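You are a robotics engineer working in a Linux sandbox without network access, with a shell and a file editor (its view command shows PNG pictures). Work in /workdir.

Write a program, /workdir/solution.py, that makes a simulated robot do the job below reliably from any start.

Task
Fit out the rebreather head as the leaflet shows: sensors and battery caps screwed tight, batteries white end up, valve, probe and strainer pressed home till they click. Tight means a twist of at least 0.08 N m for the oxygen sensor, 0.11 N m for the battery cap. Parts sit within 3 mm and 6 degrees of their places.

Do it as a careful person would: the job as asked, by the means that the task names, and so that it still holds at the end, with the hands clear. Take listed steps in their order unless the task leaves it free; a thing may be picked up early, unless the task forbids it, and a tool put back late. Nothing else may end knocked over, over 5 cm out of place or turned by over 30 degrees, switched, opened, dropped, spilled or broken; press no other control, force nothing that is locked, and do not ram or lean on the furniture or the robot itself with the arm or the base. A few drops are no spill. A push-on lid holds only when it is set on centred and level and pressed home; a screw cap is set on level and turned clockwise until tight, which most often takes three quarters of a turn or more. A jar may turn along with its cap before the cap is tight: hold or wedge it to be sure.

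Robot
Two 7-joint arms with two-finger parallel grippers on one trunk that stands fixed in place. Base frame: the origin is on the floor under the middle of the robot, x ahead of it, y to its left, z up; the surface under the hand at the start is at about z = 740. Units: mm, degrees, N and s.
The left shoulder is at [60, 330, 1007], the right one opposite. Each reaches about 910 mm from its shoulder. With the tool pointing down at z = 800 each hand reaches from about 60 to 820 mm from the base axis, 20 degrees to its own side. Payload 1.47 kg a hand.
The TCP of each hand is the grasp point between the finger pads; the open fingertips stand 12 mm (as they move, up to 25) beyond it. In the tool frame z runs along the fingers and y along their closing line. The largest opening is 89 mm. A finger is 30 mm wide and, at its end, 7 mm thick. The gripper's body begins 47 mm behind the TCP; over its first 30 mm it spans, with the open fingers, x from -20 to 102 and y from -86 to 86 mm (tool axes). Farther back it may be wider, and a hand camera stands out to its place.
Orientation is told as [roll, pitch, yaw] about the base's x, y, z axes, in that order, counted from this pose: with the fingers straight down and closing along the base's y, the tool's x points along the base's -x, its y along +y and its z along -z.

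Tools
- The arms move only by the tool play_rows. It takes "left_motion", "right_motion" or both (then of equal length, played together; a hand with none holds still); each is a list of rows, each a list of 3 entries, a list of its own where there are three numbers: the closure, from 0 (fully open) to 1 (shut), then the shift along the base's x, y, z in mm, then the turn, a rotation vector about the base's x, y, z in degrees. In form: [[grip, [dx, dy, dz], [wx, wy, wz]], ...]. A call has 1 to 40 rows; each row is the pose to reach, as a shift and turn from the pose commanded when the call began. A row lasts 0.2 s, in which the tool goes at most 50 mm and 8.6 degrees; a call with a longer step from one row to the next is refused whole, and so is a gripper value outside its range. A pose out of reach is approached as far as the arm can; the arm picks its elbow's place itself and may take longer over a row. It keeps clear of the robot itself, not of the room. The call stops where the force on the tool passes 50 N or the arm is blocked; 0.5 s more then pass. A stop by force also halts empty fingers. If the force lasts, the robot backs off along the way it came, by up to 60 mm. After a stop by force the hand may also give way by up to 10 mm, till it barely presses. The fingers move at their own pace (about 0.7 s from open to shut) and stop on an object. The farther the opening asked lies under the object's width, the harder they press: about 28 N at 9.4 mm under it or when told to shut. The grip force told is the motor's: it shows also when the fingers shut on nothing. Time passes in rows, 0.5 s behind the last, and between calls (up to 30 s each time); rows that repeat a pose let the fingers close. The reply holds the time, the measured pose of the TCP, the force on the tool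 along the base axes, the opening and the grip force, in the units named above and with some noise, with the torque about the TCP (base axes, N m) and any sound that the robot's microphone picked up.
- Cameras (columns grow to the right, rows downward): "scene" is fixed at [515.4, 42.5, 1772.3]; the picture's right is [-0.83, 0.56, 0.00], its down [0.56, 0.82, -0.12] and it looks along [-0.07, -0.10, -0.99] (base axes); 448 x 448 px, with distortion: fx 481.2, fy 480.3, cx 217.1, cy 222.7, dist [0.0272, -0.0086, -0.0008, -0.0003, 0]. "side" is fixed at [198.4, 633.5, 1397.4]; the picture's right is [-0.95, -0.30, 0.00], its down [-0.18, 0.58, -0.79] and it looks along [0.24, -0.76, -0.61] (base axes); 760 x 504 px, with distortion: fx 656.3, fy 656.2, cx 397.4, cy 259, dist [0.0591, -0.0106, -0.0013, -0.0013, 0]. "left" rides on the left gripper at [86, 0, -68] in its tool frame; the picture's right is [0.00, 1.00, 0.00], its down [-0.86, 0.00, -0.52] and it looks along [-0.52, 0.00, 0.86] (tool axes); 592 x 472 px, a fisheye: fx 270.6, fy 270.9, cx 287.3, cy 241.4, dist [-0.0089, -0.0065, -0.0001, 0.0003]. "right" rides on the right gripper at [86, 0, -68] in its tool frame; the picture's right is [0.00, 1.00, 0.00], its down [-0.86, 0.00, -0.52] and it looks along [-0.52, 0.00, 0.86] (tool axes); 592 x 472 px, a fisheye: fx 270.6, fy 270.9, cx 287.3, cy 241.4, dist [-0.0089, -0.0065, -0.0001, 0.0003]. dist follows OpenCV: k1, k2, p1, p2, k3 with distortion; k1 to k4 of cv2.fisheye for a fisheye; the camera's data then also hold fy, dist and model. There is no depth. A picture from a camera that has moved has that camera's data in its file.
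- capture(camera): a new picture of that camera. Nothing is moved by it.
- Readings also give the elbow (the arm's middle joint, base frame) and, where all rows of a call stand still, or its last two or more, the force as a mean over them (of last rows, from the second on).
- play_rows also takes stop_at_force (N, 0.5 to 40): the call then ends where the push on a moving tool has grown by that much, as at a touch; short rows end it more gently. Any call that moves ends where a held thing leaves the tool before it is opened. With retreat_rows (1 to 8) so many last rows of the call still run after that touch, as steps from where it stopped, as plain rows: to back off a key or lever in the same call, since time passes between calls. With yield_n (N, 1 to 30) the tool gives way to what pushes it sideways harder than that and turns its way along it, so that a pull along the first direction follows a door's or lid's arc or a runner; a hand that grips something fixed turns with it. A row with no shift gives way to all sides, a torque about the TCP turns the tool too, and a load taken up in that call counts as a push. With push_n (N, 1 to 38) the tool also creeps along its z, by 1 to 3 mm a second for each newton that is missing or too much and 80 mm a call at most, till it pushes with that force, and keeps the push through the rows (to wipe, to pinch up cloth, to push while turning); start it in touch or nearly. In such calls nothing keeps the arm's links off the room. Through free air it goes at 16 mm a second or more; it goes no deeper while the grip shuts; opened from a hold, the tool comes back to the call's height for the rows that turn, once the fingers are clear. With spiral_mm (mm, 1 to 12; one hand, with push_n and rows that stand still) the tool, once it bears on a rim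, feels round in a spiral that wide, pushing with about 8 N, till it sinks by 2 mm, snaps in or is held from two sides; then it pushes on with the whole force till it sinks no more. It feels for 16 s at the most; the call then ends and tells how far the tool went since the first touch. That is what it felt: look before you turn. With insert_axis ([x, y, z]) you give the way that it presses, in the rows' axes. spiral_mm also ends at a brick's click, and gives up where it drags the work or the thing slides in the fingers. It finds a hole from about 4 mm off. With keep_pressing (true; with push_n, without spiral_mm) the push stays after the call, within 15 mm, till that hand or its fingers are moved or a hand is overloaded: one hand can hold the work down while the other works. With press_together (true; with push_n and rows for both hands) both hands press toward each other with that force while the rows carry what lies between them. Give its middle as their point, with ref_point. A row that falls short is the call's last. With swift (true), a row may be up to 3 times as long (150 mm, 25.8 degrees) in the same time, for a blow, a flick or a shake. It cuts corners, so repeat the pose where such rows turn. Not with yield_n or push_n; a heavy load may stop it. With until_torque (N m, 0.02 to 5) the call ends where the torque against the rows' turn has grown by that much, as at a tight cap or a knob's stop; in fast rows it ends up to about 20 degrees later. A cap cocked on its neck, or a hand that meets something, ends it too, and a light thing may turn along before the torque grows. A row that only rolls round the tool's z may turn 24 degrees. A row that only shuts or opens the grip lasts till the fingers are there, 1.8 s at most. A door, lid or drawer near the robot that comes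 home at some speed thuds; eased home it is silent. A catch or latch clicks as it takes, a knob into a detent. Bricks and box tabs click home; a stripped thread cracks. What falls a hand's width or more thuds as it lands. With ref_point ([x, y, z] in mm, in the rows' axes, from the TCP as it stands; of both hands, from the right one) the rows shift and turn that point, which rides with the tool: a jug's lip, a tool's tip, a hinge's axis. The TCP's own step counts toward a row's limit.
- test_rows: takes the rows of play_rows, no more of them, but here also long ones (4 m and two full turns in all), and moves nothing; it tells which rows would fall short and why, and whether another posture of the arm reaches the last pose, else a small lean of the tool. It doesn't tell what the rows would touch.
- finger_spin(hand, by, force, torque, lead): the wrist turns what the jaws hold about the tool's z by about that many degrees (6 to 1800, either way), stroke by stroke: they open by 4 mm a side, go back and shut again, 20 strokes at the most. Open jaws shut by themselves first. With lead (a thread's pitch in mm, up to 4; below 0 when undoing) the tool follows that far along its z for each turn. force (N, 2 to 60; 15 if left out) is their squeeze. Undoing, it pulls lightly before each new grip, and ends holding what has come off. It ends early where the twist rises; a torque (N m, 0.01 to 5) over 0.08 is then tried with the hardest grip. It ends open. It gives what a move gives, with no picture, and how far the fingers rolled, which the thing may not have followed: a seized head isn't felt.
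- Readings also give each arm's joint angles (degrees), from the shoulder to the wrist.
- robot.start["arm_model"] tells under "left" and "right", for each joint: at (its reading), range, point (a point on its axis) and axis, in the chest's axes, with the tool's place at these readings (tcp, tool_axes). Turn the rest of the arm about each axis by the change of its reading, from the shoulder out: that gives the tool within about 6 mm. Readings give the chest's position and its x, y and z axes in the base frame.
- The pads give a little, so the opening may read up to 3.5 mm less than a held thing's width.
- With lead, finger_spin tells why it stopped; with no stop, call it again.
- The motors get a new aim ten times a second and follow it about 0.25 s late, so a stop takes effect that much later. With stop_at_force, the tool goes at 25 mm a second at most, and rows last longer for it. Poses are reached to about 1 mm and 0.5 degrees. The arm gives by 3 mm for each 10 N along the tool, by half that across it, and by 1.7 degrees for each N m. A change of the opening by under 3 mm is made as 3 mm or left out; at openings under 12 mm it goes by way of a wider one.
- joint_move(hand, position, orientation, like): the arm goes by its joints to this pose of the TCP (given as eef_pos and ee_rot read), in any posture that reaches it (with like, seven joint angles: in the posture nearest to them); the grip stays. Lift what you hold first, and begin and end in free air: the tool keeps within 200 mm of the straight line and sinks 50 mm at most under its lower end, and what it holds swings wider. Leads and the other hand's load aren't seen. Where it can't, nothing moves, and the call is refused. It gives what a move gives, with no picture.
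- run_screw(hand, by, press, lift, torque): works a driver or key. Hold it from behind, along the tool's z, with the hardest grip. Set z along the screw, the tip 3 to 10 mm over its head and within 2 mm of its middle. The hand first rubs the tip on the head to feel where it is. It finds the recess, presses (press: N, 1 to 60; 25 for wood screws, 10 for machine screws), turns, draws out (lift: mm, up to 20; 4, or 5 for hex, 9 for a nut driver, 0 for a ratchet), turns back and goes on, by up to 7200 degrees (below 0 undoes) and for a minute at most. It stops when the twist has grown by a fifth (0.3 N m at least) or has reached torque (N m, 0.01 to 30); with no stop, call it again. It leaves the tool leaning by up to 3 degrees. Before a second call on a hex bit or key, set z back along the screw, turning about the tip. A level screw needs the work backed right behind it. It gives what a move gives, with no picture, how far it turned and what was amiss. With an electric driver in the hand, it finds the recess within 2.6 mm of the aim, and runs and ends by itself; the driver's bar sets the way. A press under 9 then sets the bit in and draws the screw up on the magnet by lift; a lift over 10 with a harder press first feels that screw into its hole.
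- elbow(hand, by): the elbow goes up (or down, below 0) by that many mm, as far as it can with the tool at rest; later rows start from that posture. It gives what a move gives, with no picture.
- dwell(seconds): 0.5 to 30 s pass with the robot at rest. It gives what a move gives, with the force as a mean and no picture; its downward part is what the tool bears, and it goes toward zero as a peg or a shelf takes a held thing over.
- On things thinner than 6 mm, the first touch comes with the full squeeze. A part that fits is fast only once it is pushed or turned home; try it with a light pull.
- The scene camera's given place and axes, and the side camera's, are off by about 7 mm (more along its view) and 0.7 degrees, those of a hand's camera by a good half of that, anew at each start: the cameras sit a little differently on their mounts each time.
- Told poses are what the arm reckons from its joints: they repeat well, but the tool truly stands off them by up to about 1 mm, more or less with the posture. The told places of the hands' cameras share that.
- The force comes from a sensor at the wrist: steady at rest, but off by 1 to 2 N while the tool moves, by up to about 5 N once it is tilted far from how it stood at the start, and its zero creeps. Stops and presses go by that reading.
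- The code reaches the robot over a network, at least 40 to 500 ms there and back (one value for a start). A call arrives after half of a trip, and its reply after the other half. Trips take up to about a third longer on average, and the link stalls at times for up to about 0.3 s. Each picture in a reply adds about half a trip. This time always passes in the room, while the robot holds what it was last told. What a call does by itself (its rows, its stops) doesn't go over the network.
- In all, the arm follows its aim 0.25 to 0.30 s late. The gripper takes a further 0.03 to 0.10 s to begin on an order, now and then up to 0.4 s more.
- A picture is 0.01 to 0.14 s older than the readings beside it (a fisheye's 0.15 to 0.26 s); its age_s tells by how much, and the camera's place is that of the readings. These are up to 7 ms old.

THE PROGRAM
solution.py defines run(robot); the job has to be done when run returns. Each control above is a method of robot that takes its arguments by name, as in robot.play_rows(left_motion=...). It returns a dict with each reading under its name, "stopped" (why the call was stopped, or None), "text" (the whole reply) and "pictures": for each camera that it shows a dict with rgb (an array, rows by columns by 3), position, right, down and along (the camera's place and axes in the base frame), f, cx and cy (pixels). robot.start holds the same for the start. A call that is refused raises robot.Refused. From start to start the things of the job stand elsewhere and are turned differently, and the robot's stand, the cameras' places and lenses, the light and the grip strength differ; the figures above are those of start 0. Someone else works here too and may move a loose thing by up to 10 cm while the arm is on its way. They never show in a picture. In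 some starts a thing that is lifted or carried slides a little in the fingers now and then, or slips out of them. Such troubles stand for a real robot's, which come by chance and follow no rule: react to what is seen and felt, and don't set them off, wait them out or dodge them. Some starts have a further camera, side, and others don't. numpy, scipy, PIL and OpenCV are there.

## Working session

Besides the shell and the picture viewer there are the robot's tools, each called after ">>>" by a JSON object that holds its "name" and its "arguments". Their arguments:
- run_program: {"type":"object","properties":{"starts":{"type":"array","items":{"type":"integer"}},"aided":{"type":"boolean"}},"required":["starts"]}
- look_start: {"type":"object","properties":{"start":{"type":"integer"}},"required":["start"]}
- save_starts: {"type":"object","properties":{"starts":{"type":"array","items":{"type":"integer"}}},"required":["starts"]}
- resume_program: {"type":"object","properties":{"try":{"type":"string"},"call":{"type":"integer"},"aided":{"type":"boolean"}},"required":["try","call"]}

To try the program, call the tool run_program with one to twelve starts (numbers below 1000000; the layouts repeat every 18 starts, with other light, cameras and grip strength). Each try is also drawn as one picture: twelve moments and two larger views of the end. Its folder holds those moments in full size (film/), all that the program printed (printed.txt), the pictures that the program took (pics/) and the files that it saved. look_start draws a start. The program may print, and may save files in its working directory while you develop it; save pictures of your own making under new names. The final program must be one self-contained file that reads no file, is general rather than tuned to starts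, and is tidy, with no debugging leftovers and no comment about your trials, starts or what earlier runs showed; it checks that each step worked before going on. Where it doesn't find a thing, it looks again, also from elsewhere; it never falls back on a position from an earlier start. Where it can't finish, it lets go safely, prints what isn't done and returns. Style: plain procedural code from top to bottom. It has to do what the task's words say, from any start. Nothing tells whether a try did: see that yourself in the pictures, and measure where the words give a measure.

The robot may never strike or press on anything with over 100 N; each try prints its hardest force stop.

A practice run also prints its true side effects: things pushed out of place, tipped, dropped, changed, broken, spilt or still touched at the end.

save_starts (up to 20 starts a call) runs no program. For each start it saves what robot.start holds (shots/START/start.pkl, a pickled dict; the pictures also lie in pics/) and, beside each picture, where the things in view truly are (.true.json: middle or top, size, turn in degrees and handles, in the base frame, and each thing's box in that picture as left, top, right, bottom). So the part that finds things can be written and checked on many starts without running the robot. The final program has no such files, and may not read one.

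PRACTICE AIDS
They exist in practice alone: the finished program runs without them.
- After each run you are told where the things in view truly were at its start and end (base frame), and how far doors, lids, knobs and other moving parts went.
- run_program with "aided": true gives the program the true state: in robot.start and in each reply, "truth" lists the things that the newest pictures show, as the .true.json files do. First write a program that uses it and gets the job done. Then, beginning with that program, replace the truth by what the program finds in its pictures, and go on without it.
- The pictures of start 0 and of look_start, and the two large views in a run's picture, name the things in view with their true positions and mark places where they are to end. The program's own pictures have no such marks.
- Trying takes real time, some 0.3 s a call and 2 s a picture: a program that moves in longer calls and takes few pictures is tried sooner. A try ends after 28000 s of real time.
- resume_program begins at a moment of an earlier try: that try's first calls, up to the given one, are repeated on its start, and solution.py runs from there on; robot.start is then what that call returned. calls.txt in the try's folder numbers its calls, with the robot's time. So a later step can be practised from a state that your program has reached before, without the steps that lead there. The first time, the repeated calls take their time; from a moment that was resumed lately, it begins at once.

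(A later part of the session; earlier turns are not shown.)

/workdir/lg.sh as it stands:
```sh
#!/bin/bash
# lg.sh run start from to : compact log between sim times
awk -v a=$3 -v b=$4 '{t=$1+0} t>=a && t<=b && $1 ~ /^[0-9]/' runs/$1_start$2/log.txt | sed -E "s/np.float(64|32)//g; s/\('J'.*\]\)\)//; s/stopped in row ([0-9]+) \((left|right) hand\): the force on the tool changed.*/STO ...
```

>>> {"name": "run_program", "arguments": {"starts": [20,22,24,26,29,30,31,33,34,23,21,28], "aided": true}}

```text
start 20: the program ran to its end; ended at 1457 s after 451 calls; force stops 0; side effects: none; picture: runs/014_start20/film.png
truly, at the start (base frame, mm): sensor contact bar middle [590.0, 65.0, 769.0], turned -90.0 degrees; battery middle [432.0, -263.0, 749.0], turned -85.0 degrees; battery middle [562.0, -289.0, 783.0], turned 21.0 degrees; centre tube middle [819.0, 112.0, 758.0], turned -92.0 degrees; water trap sleeve middle [674.0, 108.0, 769.0], turned 75.0 degrees; oxygen sensor middle [506.0, 146.0, 765.0], turned 119.0 degrees; oxygen sensor middle [485.0, 53.0, 766.0], turned -23.0 degrees; oxygen sensor middle [487.0, -55.0, 766.0], turned -73.0 degrees; battery cap middle [577.0, -344.0, 765.0], turned -77.0 degrees; battery cap middle [678.0, -289.0, 765.0], turned -147.0 degrees; solenoid valve middle [559.0, -393.0, 764.0], turned -82.0 degrees; temperature probe middle [513.0, -215.0, 758.0], turned 60.0 degrees; strainer cap middle [459.0, -350.0, 757.0], turned -32.0 degrees; rebreather head middle [630.0, -130.0, 797.0], turned -90.0 degrees; rebreather job board middle [605.0, -130.0, 754.0], turned -90.0 degrees
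truly, at the end (base frame, mm): sensor contact bar middle [589.0, -129.0, 839.0], turned -90.0 degrees; battery middle [658.0, -184.0, 823.0], turned 21.0 degrees; battery middle [658.0, -75.0, 823.0], turned 40.0 degrees; centre tube middle [642.0, -130.0, 831.0], turned -123.0 degrees; water trap sleeve middle [643.0, -129.0, 829.0], turned -33.0 degrees; oxygen sensor middle [588.0, -186.0, 819.0], turned -138.0 degrees; oxygen sensor middle [588.0, -130.0, 819.0], turned 119.0 degrees; oxygen sensor middle [588.0, -74.0, 819.0], turned 116.0 degrees; battery cap middle [658.0, -184.0, 847.0], turned -63.0 degrees; battery cap middle [658.0, -76.0, 847.0], turned -126.0 degrees; solenoid valve middle [696.0, -108.0, 819.0], turned -109.0 degrees; temperature probe middle [696.0, -154.0, 817.0], turned 121.0 degrees; strainer cap middle [642.0, -130.0, 867.0], turned 63.0 degrees
left battery: the battery is not seen in its place
right battery: the battery is not seen in its place
tube: the tube is not seen in its place
tube: no tube is to be seen
The head is fitted out.

start 22: the simulator could not run this start; take another

start 24: the simulator could not run this start; take another

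start 26: the program ran to its end; ended at 1634 s after 456 calls; force stops 1, the hardest at 50 N; side effects: rb valve on the floor; picture: runs/014_start26/film.png
truly, at the start (base frame, mm): sensor contact bar middle [540.0, 165.0, 769.0], turned -90.0 degrees; battery middle [382.0, -41.0, 749.0], turned -90.0 degrees; battery middle [456.0, -73.0, 783.0], turned -146.0 degrees; centre tube middle [445.0, 12.0, 791.0], turned -152.0 degrees; water trap sleeve middle [620.0, 125.0, 769.0], turned 90.0 degrees; oxygen sensor middle [679.0, 209.0, 765.0], turned 110.0 degrees; oxygen sensor middle [470.0, 153.0, 778.0], turned -90.0 degrees; oxygen sensor middle [620.0, 183.0, 766.0], turned -156.0 degrees; battery cap middle [503.0, -219.0, 765.0], turned -137.0 degrees; battery cap middle [438.0, -172.0, 765.0], turned -83.0 degrees; solenoid valve middle [642.0, -300.0, 763.0], turned -167.0 degrees; temperature probe middle [457.0, -127.0, 758.0], turned -112.0 degrees; strainer cap middle [657.0, -221.0, 759.0], turned 93.0 degrees; rebreather head middle [580.0, -30.0, 797.0], turned -90.0 degrees; rebreather job board middle [555.0, -30.0, 754.0], turned -90.0 degrees
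truly, at the end (base frame, mm): sensor contact bar middle [525.0, -46.0, 839.0], turned -121.0 degrees; battery middle [559.0, -127.0, 823.0], turned 8.0 degrees; battery middle [613.0, -34.0, 823.0], turned -142.0 degrees; centre tube middle [572.0, -72.0, 831.0], turned -150.0 degrees; water trap sleeve middle [571.0, -73.0, 829.0], turned -10.0 degrees; oxygen sensor middle [525.0, -46.0, 819.0], turned 103.0 degrees; oxygen sensor middle [554.0, 3.0, 819.0], turned -126.0 degrees; oxygen sensor middle [497.0, -94.0, 819.0], turned 115.0 degrees; battery cap middle [559.0, -128.0, 847.0], turned -131.0 degrees; battery cap middle [613.0, -34.0, 847.0], turned -120.0 degrees; solenoid valve middle [144.0, -46.0, 13.0], turned 105.0 degrees; temperature probe middle [607.0, -121.0, 817.0], turned 100.0 degrees; strainer cap middle [572.0, -72.0, 867.0], turned 109.0 degrees; blue hose middle [702.0, -455.0, 744.0]; red hose middle [702.0, -573.0, 744.0]
probe: the left hand missed the probe
left battery: the battery is not seen in its place
right battery: the battery is not seen in its place
The head is fitted out.

start 29: the program ran to its end; ended at 1601 s after 514 calls; force stops 0; side effects: none; picture: runs/014_start29/film.png
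truly, at the start (base frame, mm): sensor contact bar middle [540.0, 215.0, 769.0], turned -90.0 degrees; battery middle [418.0, -11.0, 783.0], turned -84.0 degrees; battery middle [430.0, -167.0, 783.0], turned 113.0 degrees; centre tube middle [638.0, 380.0, 758.0], turned 158.0 degrees; water trap sleeve middle [419.0, 42.0, 769.0], turned -174.0 degrees; oxygen sensor middle [505.0, 236.0, 766.0], turned -52.0 degrees; oxygen sensor middle [675.0, 177.0, 766.0], turned -22.0 degrees; oxygen sensor middle [501.0, 326.0, 755.0], turned 19.0 degrees; battery cap middle [430.0, 110.0, 765.0], turned 33.0 degrees; battery cap middle [658.0, -215.0, 765.0], turned 44.0 degrees; solenoid valve middle [549.0, -215.0, 764.0], turned 71.0 degrees; temperature probe middle [428.0, -67.0, 758.0], turned 80.0 degrees; strainer cap middle [633.0, -148.0, 759.0], turned 111.0 degrees; rebreather head middle [580.0, 20.0, 797.0], turned -90.0 degrees; rebreather job board middle [555.0, 20.0, 754.0], turned -90.0 degrees
truly, at the end (base frame, mm): sensor contact bar middle [539.0, 20.0, 839.0], turned -90.0 degrees; battery middle [609.0, 74.0, 823.0], turned 140.0 degrees; centre tube middle [592.0, 20.0, 831.0], turned 106.0 degrees; water trap sleeve middle [592.0, 20.0, 829.0], turned -134.0 degrees; oxygen sensor middle [538.0, -36.0, 819.0], turned -49.0 degrees; oxygen sensor middle [538.0, 76.0, 819.0], turned 134.0 degrees; oxygen sensor middle [538.0, 20.0, 819.0], turned -154.0 degrees; battery cap middle [608.0, -34.0, 847.0], turned 16.0 degrees; battery cap middle [608.0, 74.0, 847.0], turned 63.0 degrees; solenoid valve middle [646.0, 42.0, 819.0], turned -89.0 degrees; temperature probe middle [646.0, -4.0, 817.0], turned -116.0 degrees; strainer cap middle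 [592.0, 20.0, 867.0], turned 119.0 degrees; red hose middle [702.0, -523.0, 744.0]; blue hose middle [702.0, -405.0, 744.0]
probe: the left hand missed the probe
tube: the tube is not seen in its place
tube: no tube is to be seen
tube: no tube is to be seen
tube: no tube is to be seen
tube: no tube is to be seen
The head is fitted out.

start 30: the simulator could not run this start; take another

start 31: the program ran to its end; ended at 1314 s after 386 calls; force stops 0; side effects: none; picture: runs/014_start31/film.png
truly, at the start (base frame, mm): sensor contact bar middle [490.0, 215.0, 769.0], turned -90.0 degrees; battery middle [387.0, -148.0, 783.0], turned -18.0 degrees; battery middle [502.0, -200.0, 783.0], turned -80.0 degrees; centre tube middle [641.0, 269.0, 791.0], turned 179.0 degrees; water trap sleeve middle [566.0, 275.0, 769.0], turned 115.0 degrees; oxygen sensor middle [634.0, 177.0, 766.0], turned -30.0 degrees; oxygen sensor middle [554.0, 168.0, 766.0], turned 66.0 degrees; oxygen sensor middle [313.0, 45.0, 754.0], turned 49.0 degrees; battery cap middle [630.0, -119.0, 765.0], turned -158.0 degrees; battery cap middle [370.0, -14.0, 765.0], turned -82.0 degrees; solenoid valve middle [439.0, -181.0, 764.0], turned 116.0 degrees; temperature probe middle [620.0, -185.0, 759.0], turned -14.0 degrees; strainer cap middle [653.0, -232.0, 757.0], turned 35.0 degrees; rebreather head middle [530.0, 20.0, 797.0], turned -90.0 degrees; rebreather job board middle [505.0, 20.0, 754.0], turned -90.0 degrees
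truly, at the end (base frame, mm): sensor contact bar middle [488.0, 21.0, 839.0], turned -90.0 degrees; battery middle [558.0, -33.0, 823.0], turned -5.0 degrees; battery middle [558.0, 74.0, 823.0], turned -53.0 degrees; centre tube middle [543.0, 20.0, 831.0], turned 151.0 degrees; water trap sleeve middle [542.0, 20.0, 829.0], turned 35.0 degrees; oxygen sensor middle [488.0, 76.0, 819.0], turned 118.0 degrees; oxygen sensor middle [488.0, 20.0, 819.0], turned -141.0 degrees; oxygen sensor middle [488.0, -36.0, 819.0], turned 139.0 degrees; battery cap middle [558.0, 74.0, 847.0], turned -132.0 degrees; battery cap middle [558.0, -34.0, 847.0], turned -73.0 degrees; solenoid valve middle [596.0, 42.0, 819.0], turned 143.0 degrees; temperature probe middle [596.0, -4.0, 817.0], turned -130.0 degrees; strainer cap middle [543.0, 20.0, 867.0], turned 78.0 degrees; red hose middle [652.0, -523.0, 744.0]; blue hose middle [652.0, -405.0, 744.0]
The head is fitted out.

start 33: the simulator could not run this start; take another

start 34: the simulator could not run this start; take another

start 23: the simulator could not run this start; take another

start 21: the program ran to its end; ended at 1137 s after 343 calls; force stops 0; side effects: none; picture: runs/014_start21/film.png
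truly, at the start (base frame, mm): sensor contact bar middle [540.0, 115.0, 769.0], turned -90.0 degrees; battery middle [611.0, -343.0, 783.0], turned 129.0 degrees; battery middle [378.0, -329.0, 749.0], turned -90.0 degrees; centre tube middle [651.0, 189.0, 791.0], turned 81.0 degrees; water trap sleeve middle [421.0, -150.0, 769.0], turned -152.0 degrees; oxygen sensor middle [600.0, 127.0, 766.0], turned 67.0 degrees; oxygen sensor middle [644.0, 57.0, 766.0], turned -59.0 degrees; oxygen sensor middle [415.0, 171.0, 765.0], turned 74.0 degrees; battery cap middle [395.0, 18.0, 757.0], turned 92.0 degrees; battery cap middle [557.0, -295.0, 765.0], turned -69.0 degrees; solenoid valve middle [442.0, -248.0, 764.0], turned -26.0 degrees; temperature probe middle [584.0, -197.0, 758.0], turned 75.0 degrees; strainer cap middle [675.0, -260.0, 759.0], turned 153.0 degrees; rebreather head middle [580.0, -80.0, 797.0], turned -90.0 degrees; rebreather job board middle [555.0, -80.0, 754.0], turned -90.0 degrees
truly, at the end (base frame, mm): sensor contact bar middle [539.0, -80.0, 839.0], turned -90.0 degrees; battery middle [611.0, -343.0, 783.0], turned 129.0 degrees; battery middle [378.0, -329.0, 749.0], turned -90.0 degrees; centre tube middle [651.0, 189.0, 791.0], turned 81.0 degrees; water trap sleeve middle [421.0, -150.0, 769.0], turned -152.0 degrees; oxygen sensor middle [539.0, -136.0, 819.0], turned 145.0 degrees; oxygen sensor middle [538.0, -80.0, 819.0], turned 95.0 degrees; oxygen sensor middle [538.0, -24.0, 819.0], turned 134.0 degrees; battery cap middle [395.0, 18.0, 757.0], turned 92.0 degrees; battery cap middle [557.0, -295.0, 765.0], turned -69.0 degrees; solenoid valve middle [127.0, -102.0, 58.0], turned 136.0 degrees; temperature probe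 middle [584.0, -197.0, 758.0], turned 75.0 degrees; strainer cap middle [675.0, -260.0, 759.0], turned 153.0 degrees; blue hose middle [703.0, -505.0, 744.0]; red hose middle [702.0, -623.0, 744.0]
valve: the valve did not click
valve: the valve did not click
valve: the valve did not click
valve: the valve did not click
valve: the valve is not where it was
valve: no valve is to be seen
Not done: valve, probe, left battery, right battery, left cap, right cap, tube, sleeve, strainer

start 28: the simulator could not run this start; take another
```

```bash
cd /workdir; for s in 22 24 30 33 34 23 28; do echo $s $(ls runs/014_start$s 2>/dev/null) $(tail -n1 runs/014_start$s/log.txt 2>/dev/null | cut -c1-100); done; df -h . | tail -1; du -sh runs; free -m
```

```text
22 log.txt pics printed.txt solution.py views.pkl 67.4 < find_leaflet cpu 4.5 [811.5 -28.9 740. 14. ]
24 log.txt pics printed.txt solution.py views.pkl 68.8 < find_leaflet cpu 4.2 [796.2 -89.4 740. 1.5]
30 log.txt pics printed.txt solution.py views.pkl 85.8 > fill ['left sensor']
33 log.txt pics printed.txt solution.py views.pkl 69.5 < find_leaflet cpu 4.2 [686.3 71.9 740. 0. ]
34 log.txt pics printed.txt solution.py views.pkl 57.6 < find_leaflet cpu 4.4 [735.7 7.5 740. -4.5]
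23 log.txt pics printed.txt solution.py views.pkl 59.8 < find_leaflet cpu 4.5 [ 791.3 -103.1 740. 8.5]
28 log.txt pics printed.txt solution.py views.pkl 73.5 < find_leaflet cpu 4.4 [727.6 24.2 740. -3.5]
/dev/vda        252G  4.0G   78G   5% /
2.4G	runs
               total        used        free      shared  buff/cache   available
Mem:            3984         348        3518          13         340        3635
Swap:              0           0           0
```

```bash
cd /workdir; grep -n "fill \[\|! fill" runs/014_start21/log.txt | cut -c1-90; t=$(grep "set_in.*valve" runs/014_start21/log.txt | head -1 | awk '{print $1}'); ./lg.sh 014 21 $t $(echo "$t+62" | bc) 175 | grep -v "look \|  c\["; dmesg 2>/dev/null | tail -3
```

```text
69:  87.2  > fill ['left sensor']
122: 249.5  > fill ['middle sensor']
174: 401.7  > fill ['right sensor']
226: 556.2  > fill ['contact bar']
256: 596.0  > fill ['valve']
334: 765.7  ! fill the valve did not click
361: 785.8  > fill ['valve']
375: 832.4  ! fill the valve did not click
402: 852.6  > fill ['valve']
416: 898.2  ! fill the valve did not click
443: 919.1  > fill ['valve']
457: 967.9  ! fill the valve did not click
485: 988.1  > fill ['valve']
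515:1050.5  ! fill the valve is not where it was
567:1103.6  > fill ['valve']
571:1103.6  ! fill no valve is to be seenbash: bc: command not found
```

```bash
cd /workdir; ./lg.sh 014 21 680 833 175 | grep -v "look \| c\["
```

```text
 680.9 . r 2 [523.9, 24.3, 946.0] [-45.1, 0.0, 179.8] F [0.2, -0.8, 0.6] w 41.6 
 680.9 grasp hold p[ 0. 0. 62.9] pitch 0.0 roll 0.0 e-1.00 lean 45
 680.9 > close_on [right]
 683.5 . r 7 {stop_at_force: 5} [523.8, 45.5, 925.1] [-45.1, 0.0, 179.8] F [0.2, -0.7, 0.2] w 41.6 
 685.3 . r 1 [523.8, 45.4, 925.3] [-45.1, 0.0, 179.8] F [0.0, -1.0, 0.3] w 24.5 
 686.8 . l 1 [523.5, 86.6, 905.6] [0.1, -44.8, -90.2] F [0.7, 0.1, 0.1] w 41.3 
 688.6 . l 3 [523.8, 129.1, 948.6] [0.2, -44.8, -90.2] F [0.6, 0.0, 0.1] w 41.3 
 688.6 > set_in [right, valve]
 692.6 . l 13 {swift: True} [369.9, 499.8, 996.8] [0.2, -0.1, -151.0] F [0.5, 0.2, 0.1] w 41.3 
 695.8 . r 10 {swift: True} [646.3, -57.2, 926.5] [0.0, 0.1, -150.1] F [0.4, -0.4, -0.7] w 24.5 
 695.8 < fit_head ((0.85), head [580.3 -79.7 740. 0.3]
 695.8 < follow_top_hold (hold p[-1. -0.2 63.6] pitch 0.7 roll 0.2 e0.54, err [-0.3 0.6 -0.6] tilt 0.6/0)
 699.7 . r 7 [646.7, -57.3, 882.6] [0.0, 0.7, -150.1] F [0.0, -0.6, -0.5] w 24.5 foot 79.0 [ 0.3 -0. ] 
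 699.7 < fit_head ((0.82), head [580.4 -79.7 740.2 0.3]
 699.7 < follow_top_hold (hold p[-0.2 -0.2 63. ] pitch -0.2 roll 0.2 e0.63, err [-0.3 0.9 0.1] tilt 1.0/0)
 702.9 . r 4 [646.6, -57.1, 872.9] [0.0, -0.5, -150.1] F [0.3, -0.9, -0.5] w 24.5 foot 69.7 [-0.4 -0.3] 
 705.2 . r 10 {stop_at_force: 4} [647.0, -57.2, 866.4] [0.0, -0.5, -150.1] F [-0.2, -0.8, 0.5] w 24.5 foot 63.2 [-0.1 -0. ] STOP6
 723.1 . r 2 {push_n: 8, spiral_mm: 3} [647.9, -56.6, 859.7] [0.2, -0.6, -149.1] F [-1.2, -1.5, 8.3] w 24.5 foot 56.5 [0.8 0.1] [the right tool went since the first touch: [0.
 724.9 . r 3 {yield_n: 1.5} [647.6, -56.6, 859.6] [0.3, -0.3, -150.1] F [-1.5, -1.6, 8.2] w 24.5 foot 56.3 [0.9 0.1] 
 724.9 < feel_for_hole hold p[-0.2 -0.2 63. ] pitch -0.2 roll 0.2 e0.63
 729.9 . r 18 {stop_at_force: 25, yield_n: 2} [650.8, -54.6, 844.7] [0.5, 1.0, -150.1] F [-1.0, -0.9, 28.8] w 24.5 foot 41.5 [6.1 0.2] 
 731.6 . r 3 {yield_n: 1.5} [650.8, -54.6, 844.6] [0.4, 1.0, -150.1] F [-0.7, -0.9, 28.9] w 24.5 foot 41.4 [6.1 0. ] 
 733.7 . r 1 [650.8, -54.4, 843.4] [0.5, 1.1, -150.1] F [0.2, -0.5, 0.1] w 31.5 
 736.1 . r 6 [643.8, -58.5, 849.0] [0.0, -0.6, -150.1] F [0.2, -0.6, -0.2] w 31.5 
 737.8 > press_home [right, valve]
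 740.6 . r 8 {swift: True} [646.5, -56.8, 893.8] [0.0, 0.0, -159.7] F [-0.1, -0.2, 0.0] w 31.5 
 740.6 < fit_head ((0.78), head [580.4 -79.7 740.1 0.3]
 743.5 . r 1 [646.5, -56.8, 893.8] [0.0, 0.0, -159.7] F [0.1, -0.5, 0.3] w 0.0 
 744.9 . r 1 [646.6, -57.0, 886.5] [0.0, 0.1, -159.7] F [0.2, -0.5, 0.0] w 0.0 
 749.8 . r 26 {stop_at_force: 26, yield_n: 2} [650.7, -55.2, 875.0] [0.1, 0.5, -160.1] F [-0.5, -0.8, 1.9] w 0.0 STOP20
 751.2 . r 1 [646.7, -57.5, 885.3] [0.2, 0.0, -160.1] F [0.0, -1.1, -0.5] w 0.0 
 758.5 . r 30 {stop_at_force: 34, yield_n: 2} [650.6, -55.7, 875.5] [0.0, -1.2, -160.0] F [-1.0, -0.8, 4.1] w 0.0 STOP23
 760.1 . r 1 [646.4, -57.9, 885.3] [-0.2, 0.0, -160.0] F [0.6, -0.4, -0.3] w 0.0 
 763.8 . r 4 [646.4, -57.7, 897.3] [-0.2, -0.2, -160.0] F [-0.1, -0.4, 0.0] w 50.0 
 765.7 ! press_home the valve did not click
 765.7 ! fill the valve did not click
 765.7 > survey [valve]
 768.1 . l 6 {swift: True} [369.6, 499.8, 996.6] [0.2, -0.1, -151.0] F [0.3, 0.4, 0.0] w 88.9 
 772.3 . r 15 {swift: True} [370.4, -499.8, 996.3] [0.3, 0.1, 151.2] F [0.3, -0.3, 0.0] w 88.9 
 776.2 . l 13 {swift: True} [470.7, 87.2, 975.5] [0.4, 12.0, 149.5] F [0.2, 0.5, -0.2] w 88.9 
 776.2 . r 13 {swift: True} [462.1, -226.8, 973.9] [0.2, 11.9, -165.9] F [0.4, -0.5, 0.0] w 88.9 
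 781.0 . l 8 {swift: True} [625.0, 116.3, 975.2] [0.0, 12.2, 159.4] F [0.4, 0.3, -0.1] w 88.9 
 781.0 . r 8 {swift: True} [620.7, -258.6, 974.6] [-0.1, 12.3, -172.5] F [0.1, -0.4, -0.1] w 88.9 
 785.8 . l 9 {swift: True} [531.1, 270.0, 975.9] [0.2, 11.9, 172.7] F [0.5, 0.5, 0.0] w 88.9 
 785.8 . r 9 {swift: True} [530.9, -408.1, 974.6] [-0.1, 11.9, 170.3] F [0.3, -0.2, 0.1] w 88.9 
 785.8 < fit_head ((0.86), head [579.9 -80.3 740. 0.2] true )
 785.8 < seen_in_place (valve, np.True_)
 785.8 < find_loose_parts 
 785.8 > fill [valve]
 800.2 > press_home [valve]
 803.6 . l 11 {swift: True} [369.9, 500.4, 996.9] [0.2, -0.2, -151.2] F [0.5, 0.5, -0.2] w 88.9 
 807.3 . r 12 {swift: True} [645.9, -57.7, 892.6] [-0.1, -0.1, -160.1] F [0.3, -0.4, -0.1] w 88.9 
 807.3 < fit_head ((0.8), head [580.4 -79.4 740.1 0.4]
 810.9 . r 1 [645.9, -57.8, 892.7] [-0.1, 0.0, -160.2] F [0.4, -0.4, -0.2] w 0.0 
 812.3 . r 1 [646.5, -56.7, 886.6] [-0.1, 0.0, -160.2] F [0.1, -0.5, 0.2] w 0.0 
 817.1 . r 26 {stop_at_force: 26, yield_n: 2} [649.8, -55.4, 876.4] [0.0, 0.6, -160.2] F [-1.2, -0.7, 2.6] w 0.0 STOP19
 818.5 . r 1 [646.8, -57.3, 884.4] [0.1, 0.1, -160.2] F [0.2, -0.3, 0.0] w 0.0 
 825.6 . r 30 {stop_at_force: 34, yield_n: 2} [652.9, -54.4, 876.8] [0.2, 0.6, -160.1] F [-0.8, -0.6, 2.1] w 0.0 STOP22
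 827.0 . r 1 [645.7, -57.3, 884.0] [-0.2, 0.0, -160.1] F [0.4, -0.1, -0.2] w 0.0 
 830.7 . r 4 [646.6, -56.6, 899.4] [-0.2, 0.3, -160.1] F [0.0, -0.3, -0.1] w 50.4 
 832.4 ! press_home the valve did not click
 832.4 ! fill the valve did not click
 832.4 > survey [valve]
```

```bash
cd /workdir; grep -h "yield_n': 2\|spiral\|heard" runs/014_start{20,26,29,31}/log.txt | sed -E "s/np.float(64|32)//g; s/\('J'.*\]\)\)//; s/stopped in row ([0-9]+) \((left|right) hand\): the force on the tool changed[^[]*/STOP\1/; s/'//g; s/ +/ /g; s/stop_at_force/saf/; s/. play_r//" | cut -c1-200; grep -n "fill \[\|! fill" runs/014_start26/log.txt | cut -c1-90 | head -12
```

```text
 619.6  l 2 {push_n: 8, spiral_mm: 3} [686.9, -102.3, 858.3] [0.0, 21.2, 148.6] F [1.8, -2.4, 8.5] w 24.6 foot 56.1 [-1.2 -0.1] [the left tool went since the first touch: [-2.1, 1.5, -5.9]]
 625.6  l 18 {saf: 25, yield_n: 2} [688.9, -103.9, 852.1] [-0.1, 21.0, 149.7] F [-1.7, 1.4, 1.6] w 24.6 foot 49.9 [ 0.9 -0. ] STOP18[heard: snap]
 721.4  r 2 {push_n: 8, spiral_mm: 3} [691.6, -154.1, 857.7] [0.9, 4.5, -160.2] F [0.5, -0.4, 0.2] w 14.8 foot 56.4 [-2.1 -0.3] stopped in row 2 (right hand): it sank and bears again, or is held from 
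 726.5  r 16 {saf: 21, yield_n: 2} [694.2, -153.7, 851.3] [0.9, 3.5, -160.3] F [-0.2, -0.9, 0.6] w 14.8 foot 50.0 [-0.6 0.2] STOP15[heard: snap]
1444.2  l 14 {saf: 19, yield_n: 2} [636.0, -126.4, 887.7] [0.2, 21.4, 140.0] F [0.3, 0.3, 0.5] w 37.1 foot 119.6 [2.2 1.1] STOP12[heard: snap]
 646.8  l 2 {push_n: 8, spiral_mm: 3} [645.9, -8.0, 859.6] [-0.1, 1.9, 148.7] F [1.7, -1.3, 6.6] w 24.4 foot 56.5 [0.8 0.2] [the left tool went since the first touch: [-0.2, -0.2, -5.3]]
 653.7  l 18 {saf: 25, yield_n: 2} [645.4, -7.6, 846.1] [-0.2, 2.3, 150.2] F [2.7, -1.1, 28.6] w 24.4 foot 43.0 [ 0.6 -0. ] [heard: snap]
 668.6  l 12 {swift: True} [458.7, -127.8, 888.6] [0.3, -0.3, 67.2] F [0.1, -0.4, -0.3] w 24.8 [heard: pop, stops so far: 1, the hardest at 50 N]
 681.1  l 12 {swift: True} [437.2, -171.7, 889.6] [0.1, 0.1, 101.4] F [0.3, -0.4, 0.5] w 48.8 [heard: thud, stops so far: 1, the hardest at 50 N]
 936.5  r 2 {push_n: 8, spiral_mm: 3} [603.0, -121.6, 858.5] [0.5, 3.8, -160.4] F [0.6, 0.3, 0.3] w 14.8 foot 56.1 [-2.1 0.5] stopped in row 2 (right hand): it sank and bears again, or is held from tw
 942.0  r 16 {saf: 21, yield_n: 2} [605.5, -121.2, 853.0] [0.3, 2.8, -160.5] F [-0.4, 0.6, 0.1] w 14.8 foot 50.6 [-0.7 0.8] STOP13[heard: snap, stops so far: 1, the hardest at 50 N]
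1350.8  r 2 {push_n: 8, spiral_mm: 3} [558.5, -127.9, 876.2] [0.2, 1.6, -160.4] F [-0.1, 1.4, -0.3] w 32.8 foot 95.4 [-0.1 -0. ] stopped in row 2 (right hand): it sank and bears again, or is held from
1611.8  r 2 {push_n: 8, spiral_mm: 3} [573.6, -70.2, 890.2] [-0.2, 0.6, -148.9] F [-0.8, -0.6, 8.6] w 38.0 foot 120.0 [ 2.4 -2.1] [the right tool went since the first touch: [-0.4, 2.1, -0.3], stops s
1617.7  r 14 {saf: 19, yield_n: 2} [574.3, -70.9, 873.6] [0.2, 1.1, -149.9] F [-1.3, -0.5, 20.4] w 36.8 foot 103.4 [ 2.9 -0.9] [heard: snap, stops so far: 1, the hardest at 50 N]
 649.7  l 2 {push_n: 8, spiral_mm: 3} [644.6, 43.0, 859.8] [0.0, 0.3, 150.8] F [-1.8, -2.9, 7.9] w 24.8 foot 56.3 [-1.4 0.1] [the left tool went since the first touch: [-1.1, 0.6, -5.2]]
 655.6  l 18 {saf: 25, yield_n: 2} [646.5, 42.2, 840.5] [-0.3, 1.5, 149.6] F [-0.4, -2.9, 23.9] w 24.8 foot 37.0 [ 1.9 -0.5] [heard: snap]
 806.2  r 2 {push_n: 8, spiral_mm: 3} [644.5, -5.6, 858.7] [-0.5, 3.4, -149.9] F [0.3, 1.0, 0.5] w 14.8 foot 56.4 [-1. 0.5] stopped in row 2 (right hand): it sank and bears again, or is held from two 
 811.2  r 16 {saf: 21, yield_n: 2} [645.8, -3.7, 853.5] [-0.3, 2.5, -149.9] F [0.8, 0.5, 0.3] w 14.8 foot 51.2 [ 0.1 -0.3] STOP14[heard: snap]
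1585.0  r 2 {push_n: 8, spiral_mm: 3} [594.5, 21.8, 890.3] [0.1, 0.6, -150.0] F [0.1, 0.0, 0.7] w 38.0 foot 120.9 [2.8 0.2] stopped in row 2 (right hand): it sank and bears again, or is held from two 
1589.2  r 14 {saf: 19, yield_n: 2} [594.7, 21.8, 889.3] [0.0, 1.3, -150.0] F [-0.9, -0.8, 0.8] w 38.0 foot 119.9 [3.4 0.2] STOP10[heard: snap]
 717.0  r 2 {push_n: 8, spiral_mm: 3} [594.0, 41.6, 861.5] [0.3, 0.3, -149.0] F [-0.7, -0.9, 9.6] w 24.9 foot 56.6 [-1.8 -0.1] [the right tool went since the first touch: [-1.8, -1.1, -5.2]]
 723.0  r 18 {saf: 25, yield_n: 2} [596.9, 42.6, 840.3] [-0.1, 1.4, -150.1] F [0.2, -1.0, 23.5] w 24.9 foot 35.4 [2.5 0.1] [heard: snap]
 792.0  l 2 {push_n: 8, spiral_mm: 3} [595.8, -1.4, 860.4] [2.1, 4.0, 150.1] F [0.0, -0.2, 1.6] w 14.8 foot 55.9 [-0.6 -1.3] stopped in row 2 (left hand): it sank and bears again, or is held from two 
 796.9  l 15 {saf: 21, yield_n: 2} [597.0, -3.1, 855.0] [2.1, 3.2, 150.0] F [-0.5, 0.2, 1.6] w 14.8 foot 50.4 [ 0.4 -0.5] STOP13[heard: snap]
1301.6  r 13 {saf: 19, yield_n: 2} [540.7, 17.9, 888.7] [-0.2, 10.9, -140.2] F [-0.7, -0.6, 1.3] w 37.5 foot 117.9 [2.6 0.4] STOP10[heard: snap]
64:  78.3  > fill ['left sensor']
102: 205.5  > fill ['middle sensor']
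154: 361.6  > fill ['right sensor']
211: 524.8  > fill ['contact bar']
241: 565.9  > fill ['valve']
290: 661.1  > fill ['probe']
353: 777.1  ! fill the left hand missed the probe
403: 835.1  > fill ['probe']
452: 947.5  > fill ['left battery']
482: 992.4  ! fill the battery is not seen in its place
507:1014.6  > fill ['left battery']
508:1014.6  > fill ['right battery']
```

```bash
cd /workdir && ls && wc -l src/* && cat build.sh
```

```text
__pycache__
ba_head.py
build.sh
cal005.pkl
calib0.pkl
cases011.pkl
dbg.py
dev.py
dev_survey.py
devwrap.py
ed.py
ev.py
exp.py
exp2.py
groups011.pkl
lg.sh
m_motion_old.py
mk_loose.py
mk_truth.py
mock.py
mt.py
off.py
pics
ps.log
runs
shots
solution.py
src
st.py
start0
t1.py
t2.py
t3.py
t4.py
t5.py
t6.py
t7.py
t8.py
t9.py
tools_cam.py
tools_mont.py
tools_truth.py
truth_parts.pkl
u1.py
u2.py
u3.py
u4.py
u5.py
u6.py
u7.py
u8.py
v
worlds.pkl
  102 src/a_base.py
  119 src/b_data.py
  251 src/c_shapes.py
  215 src/d_motion.py
  201 src/e_camera.py
  133 src/f_scene.py
  171 src/g_parts.py
  189 src/h_plan.py
  177 src/i_looking.py
  302 src/j_tasks.py
 1860 total
#!/bin/bash
# build.sh [dev]: concatenates src/*.py into solution.py; with dev, appends the logging wrapper
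cd /workdir
python3 - "$@" <<'P'
import glob,sys
parts=[open(f).read().strip('\n') for f in sorted(glob.glob('src/*.py'))]
s=parts[0]+'\n\n\n'+'\n\n\n'.join(parts[1:])+'\n'
for extra in sys.argv[1:]: s+='\n\n'+open(extra).read()
open('solution.py','w').write(s)
P
python3 -c "compile(open('/workdir/solution.py').read(),'s','exec')" && wc -l solution.py
```

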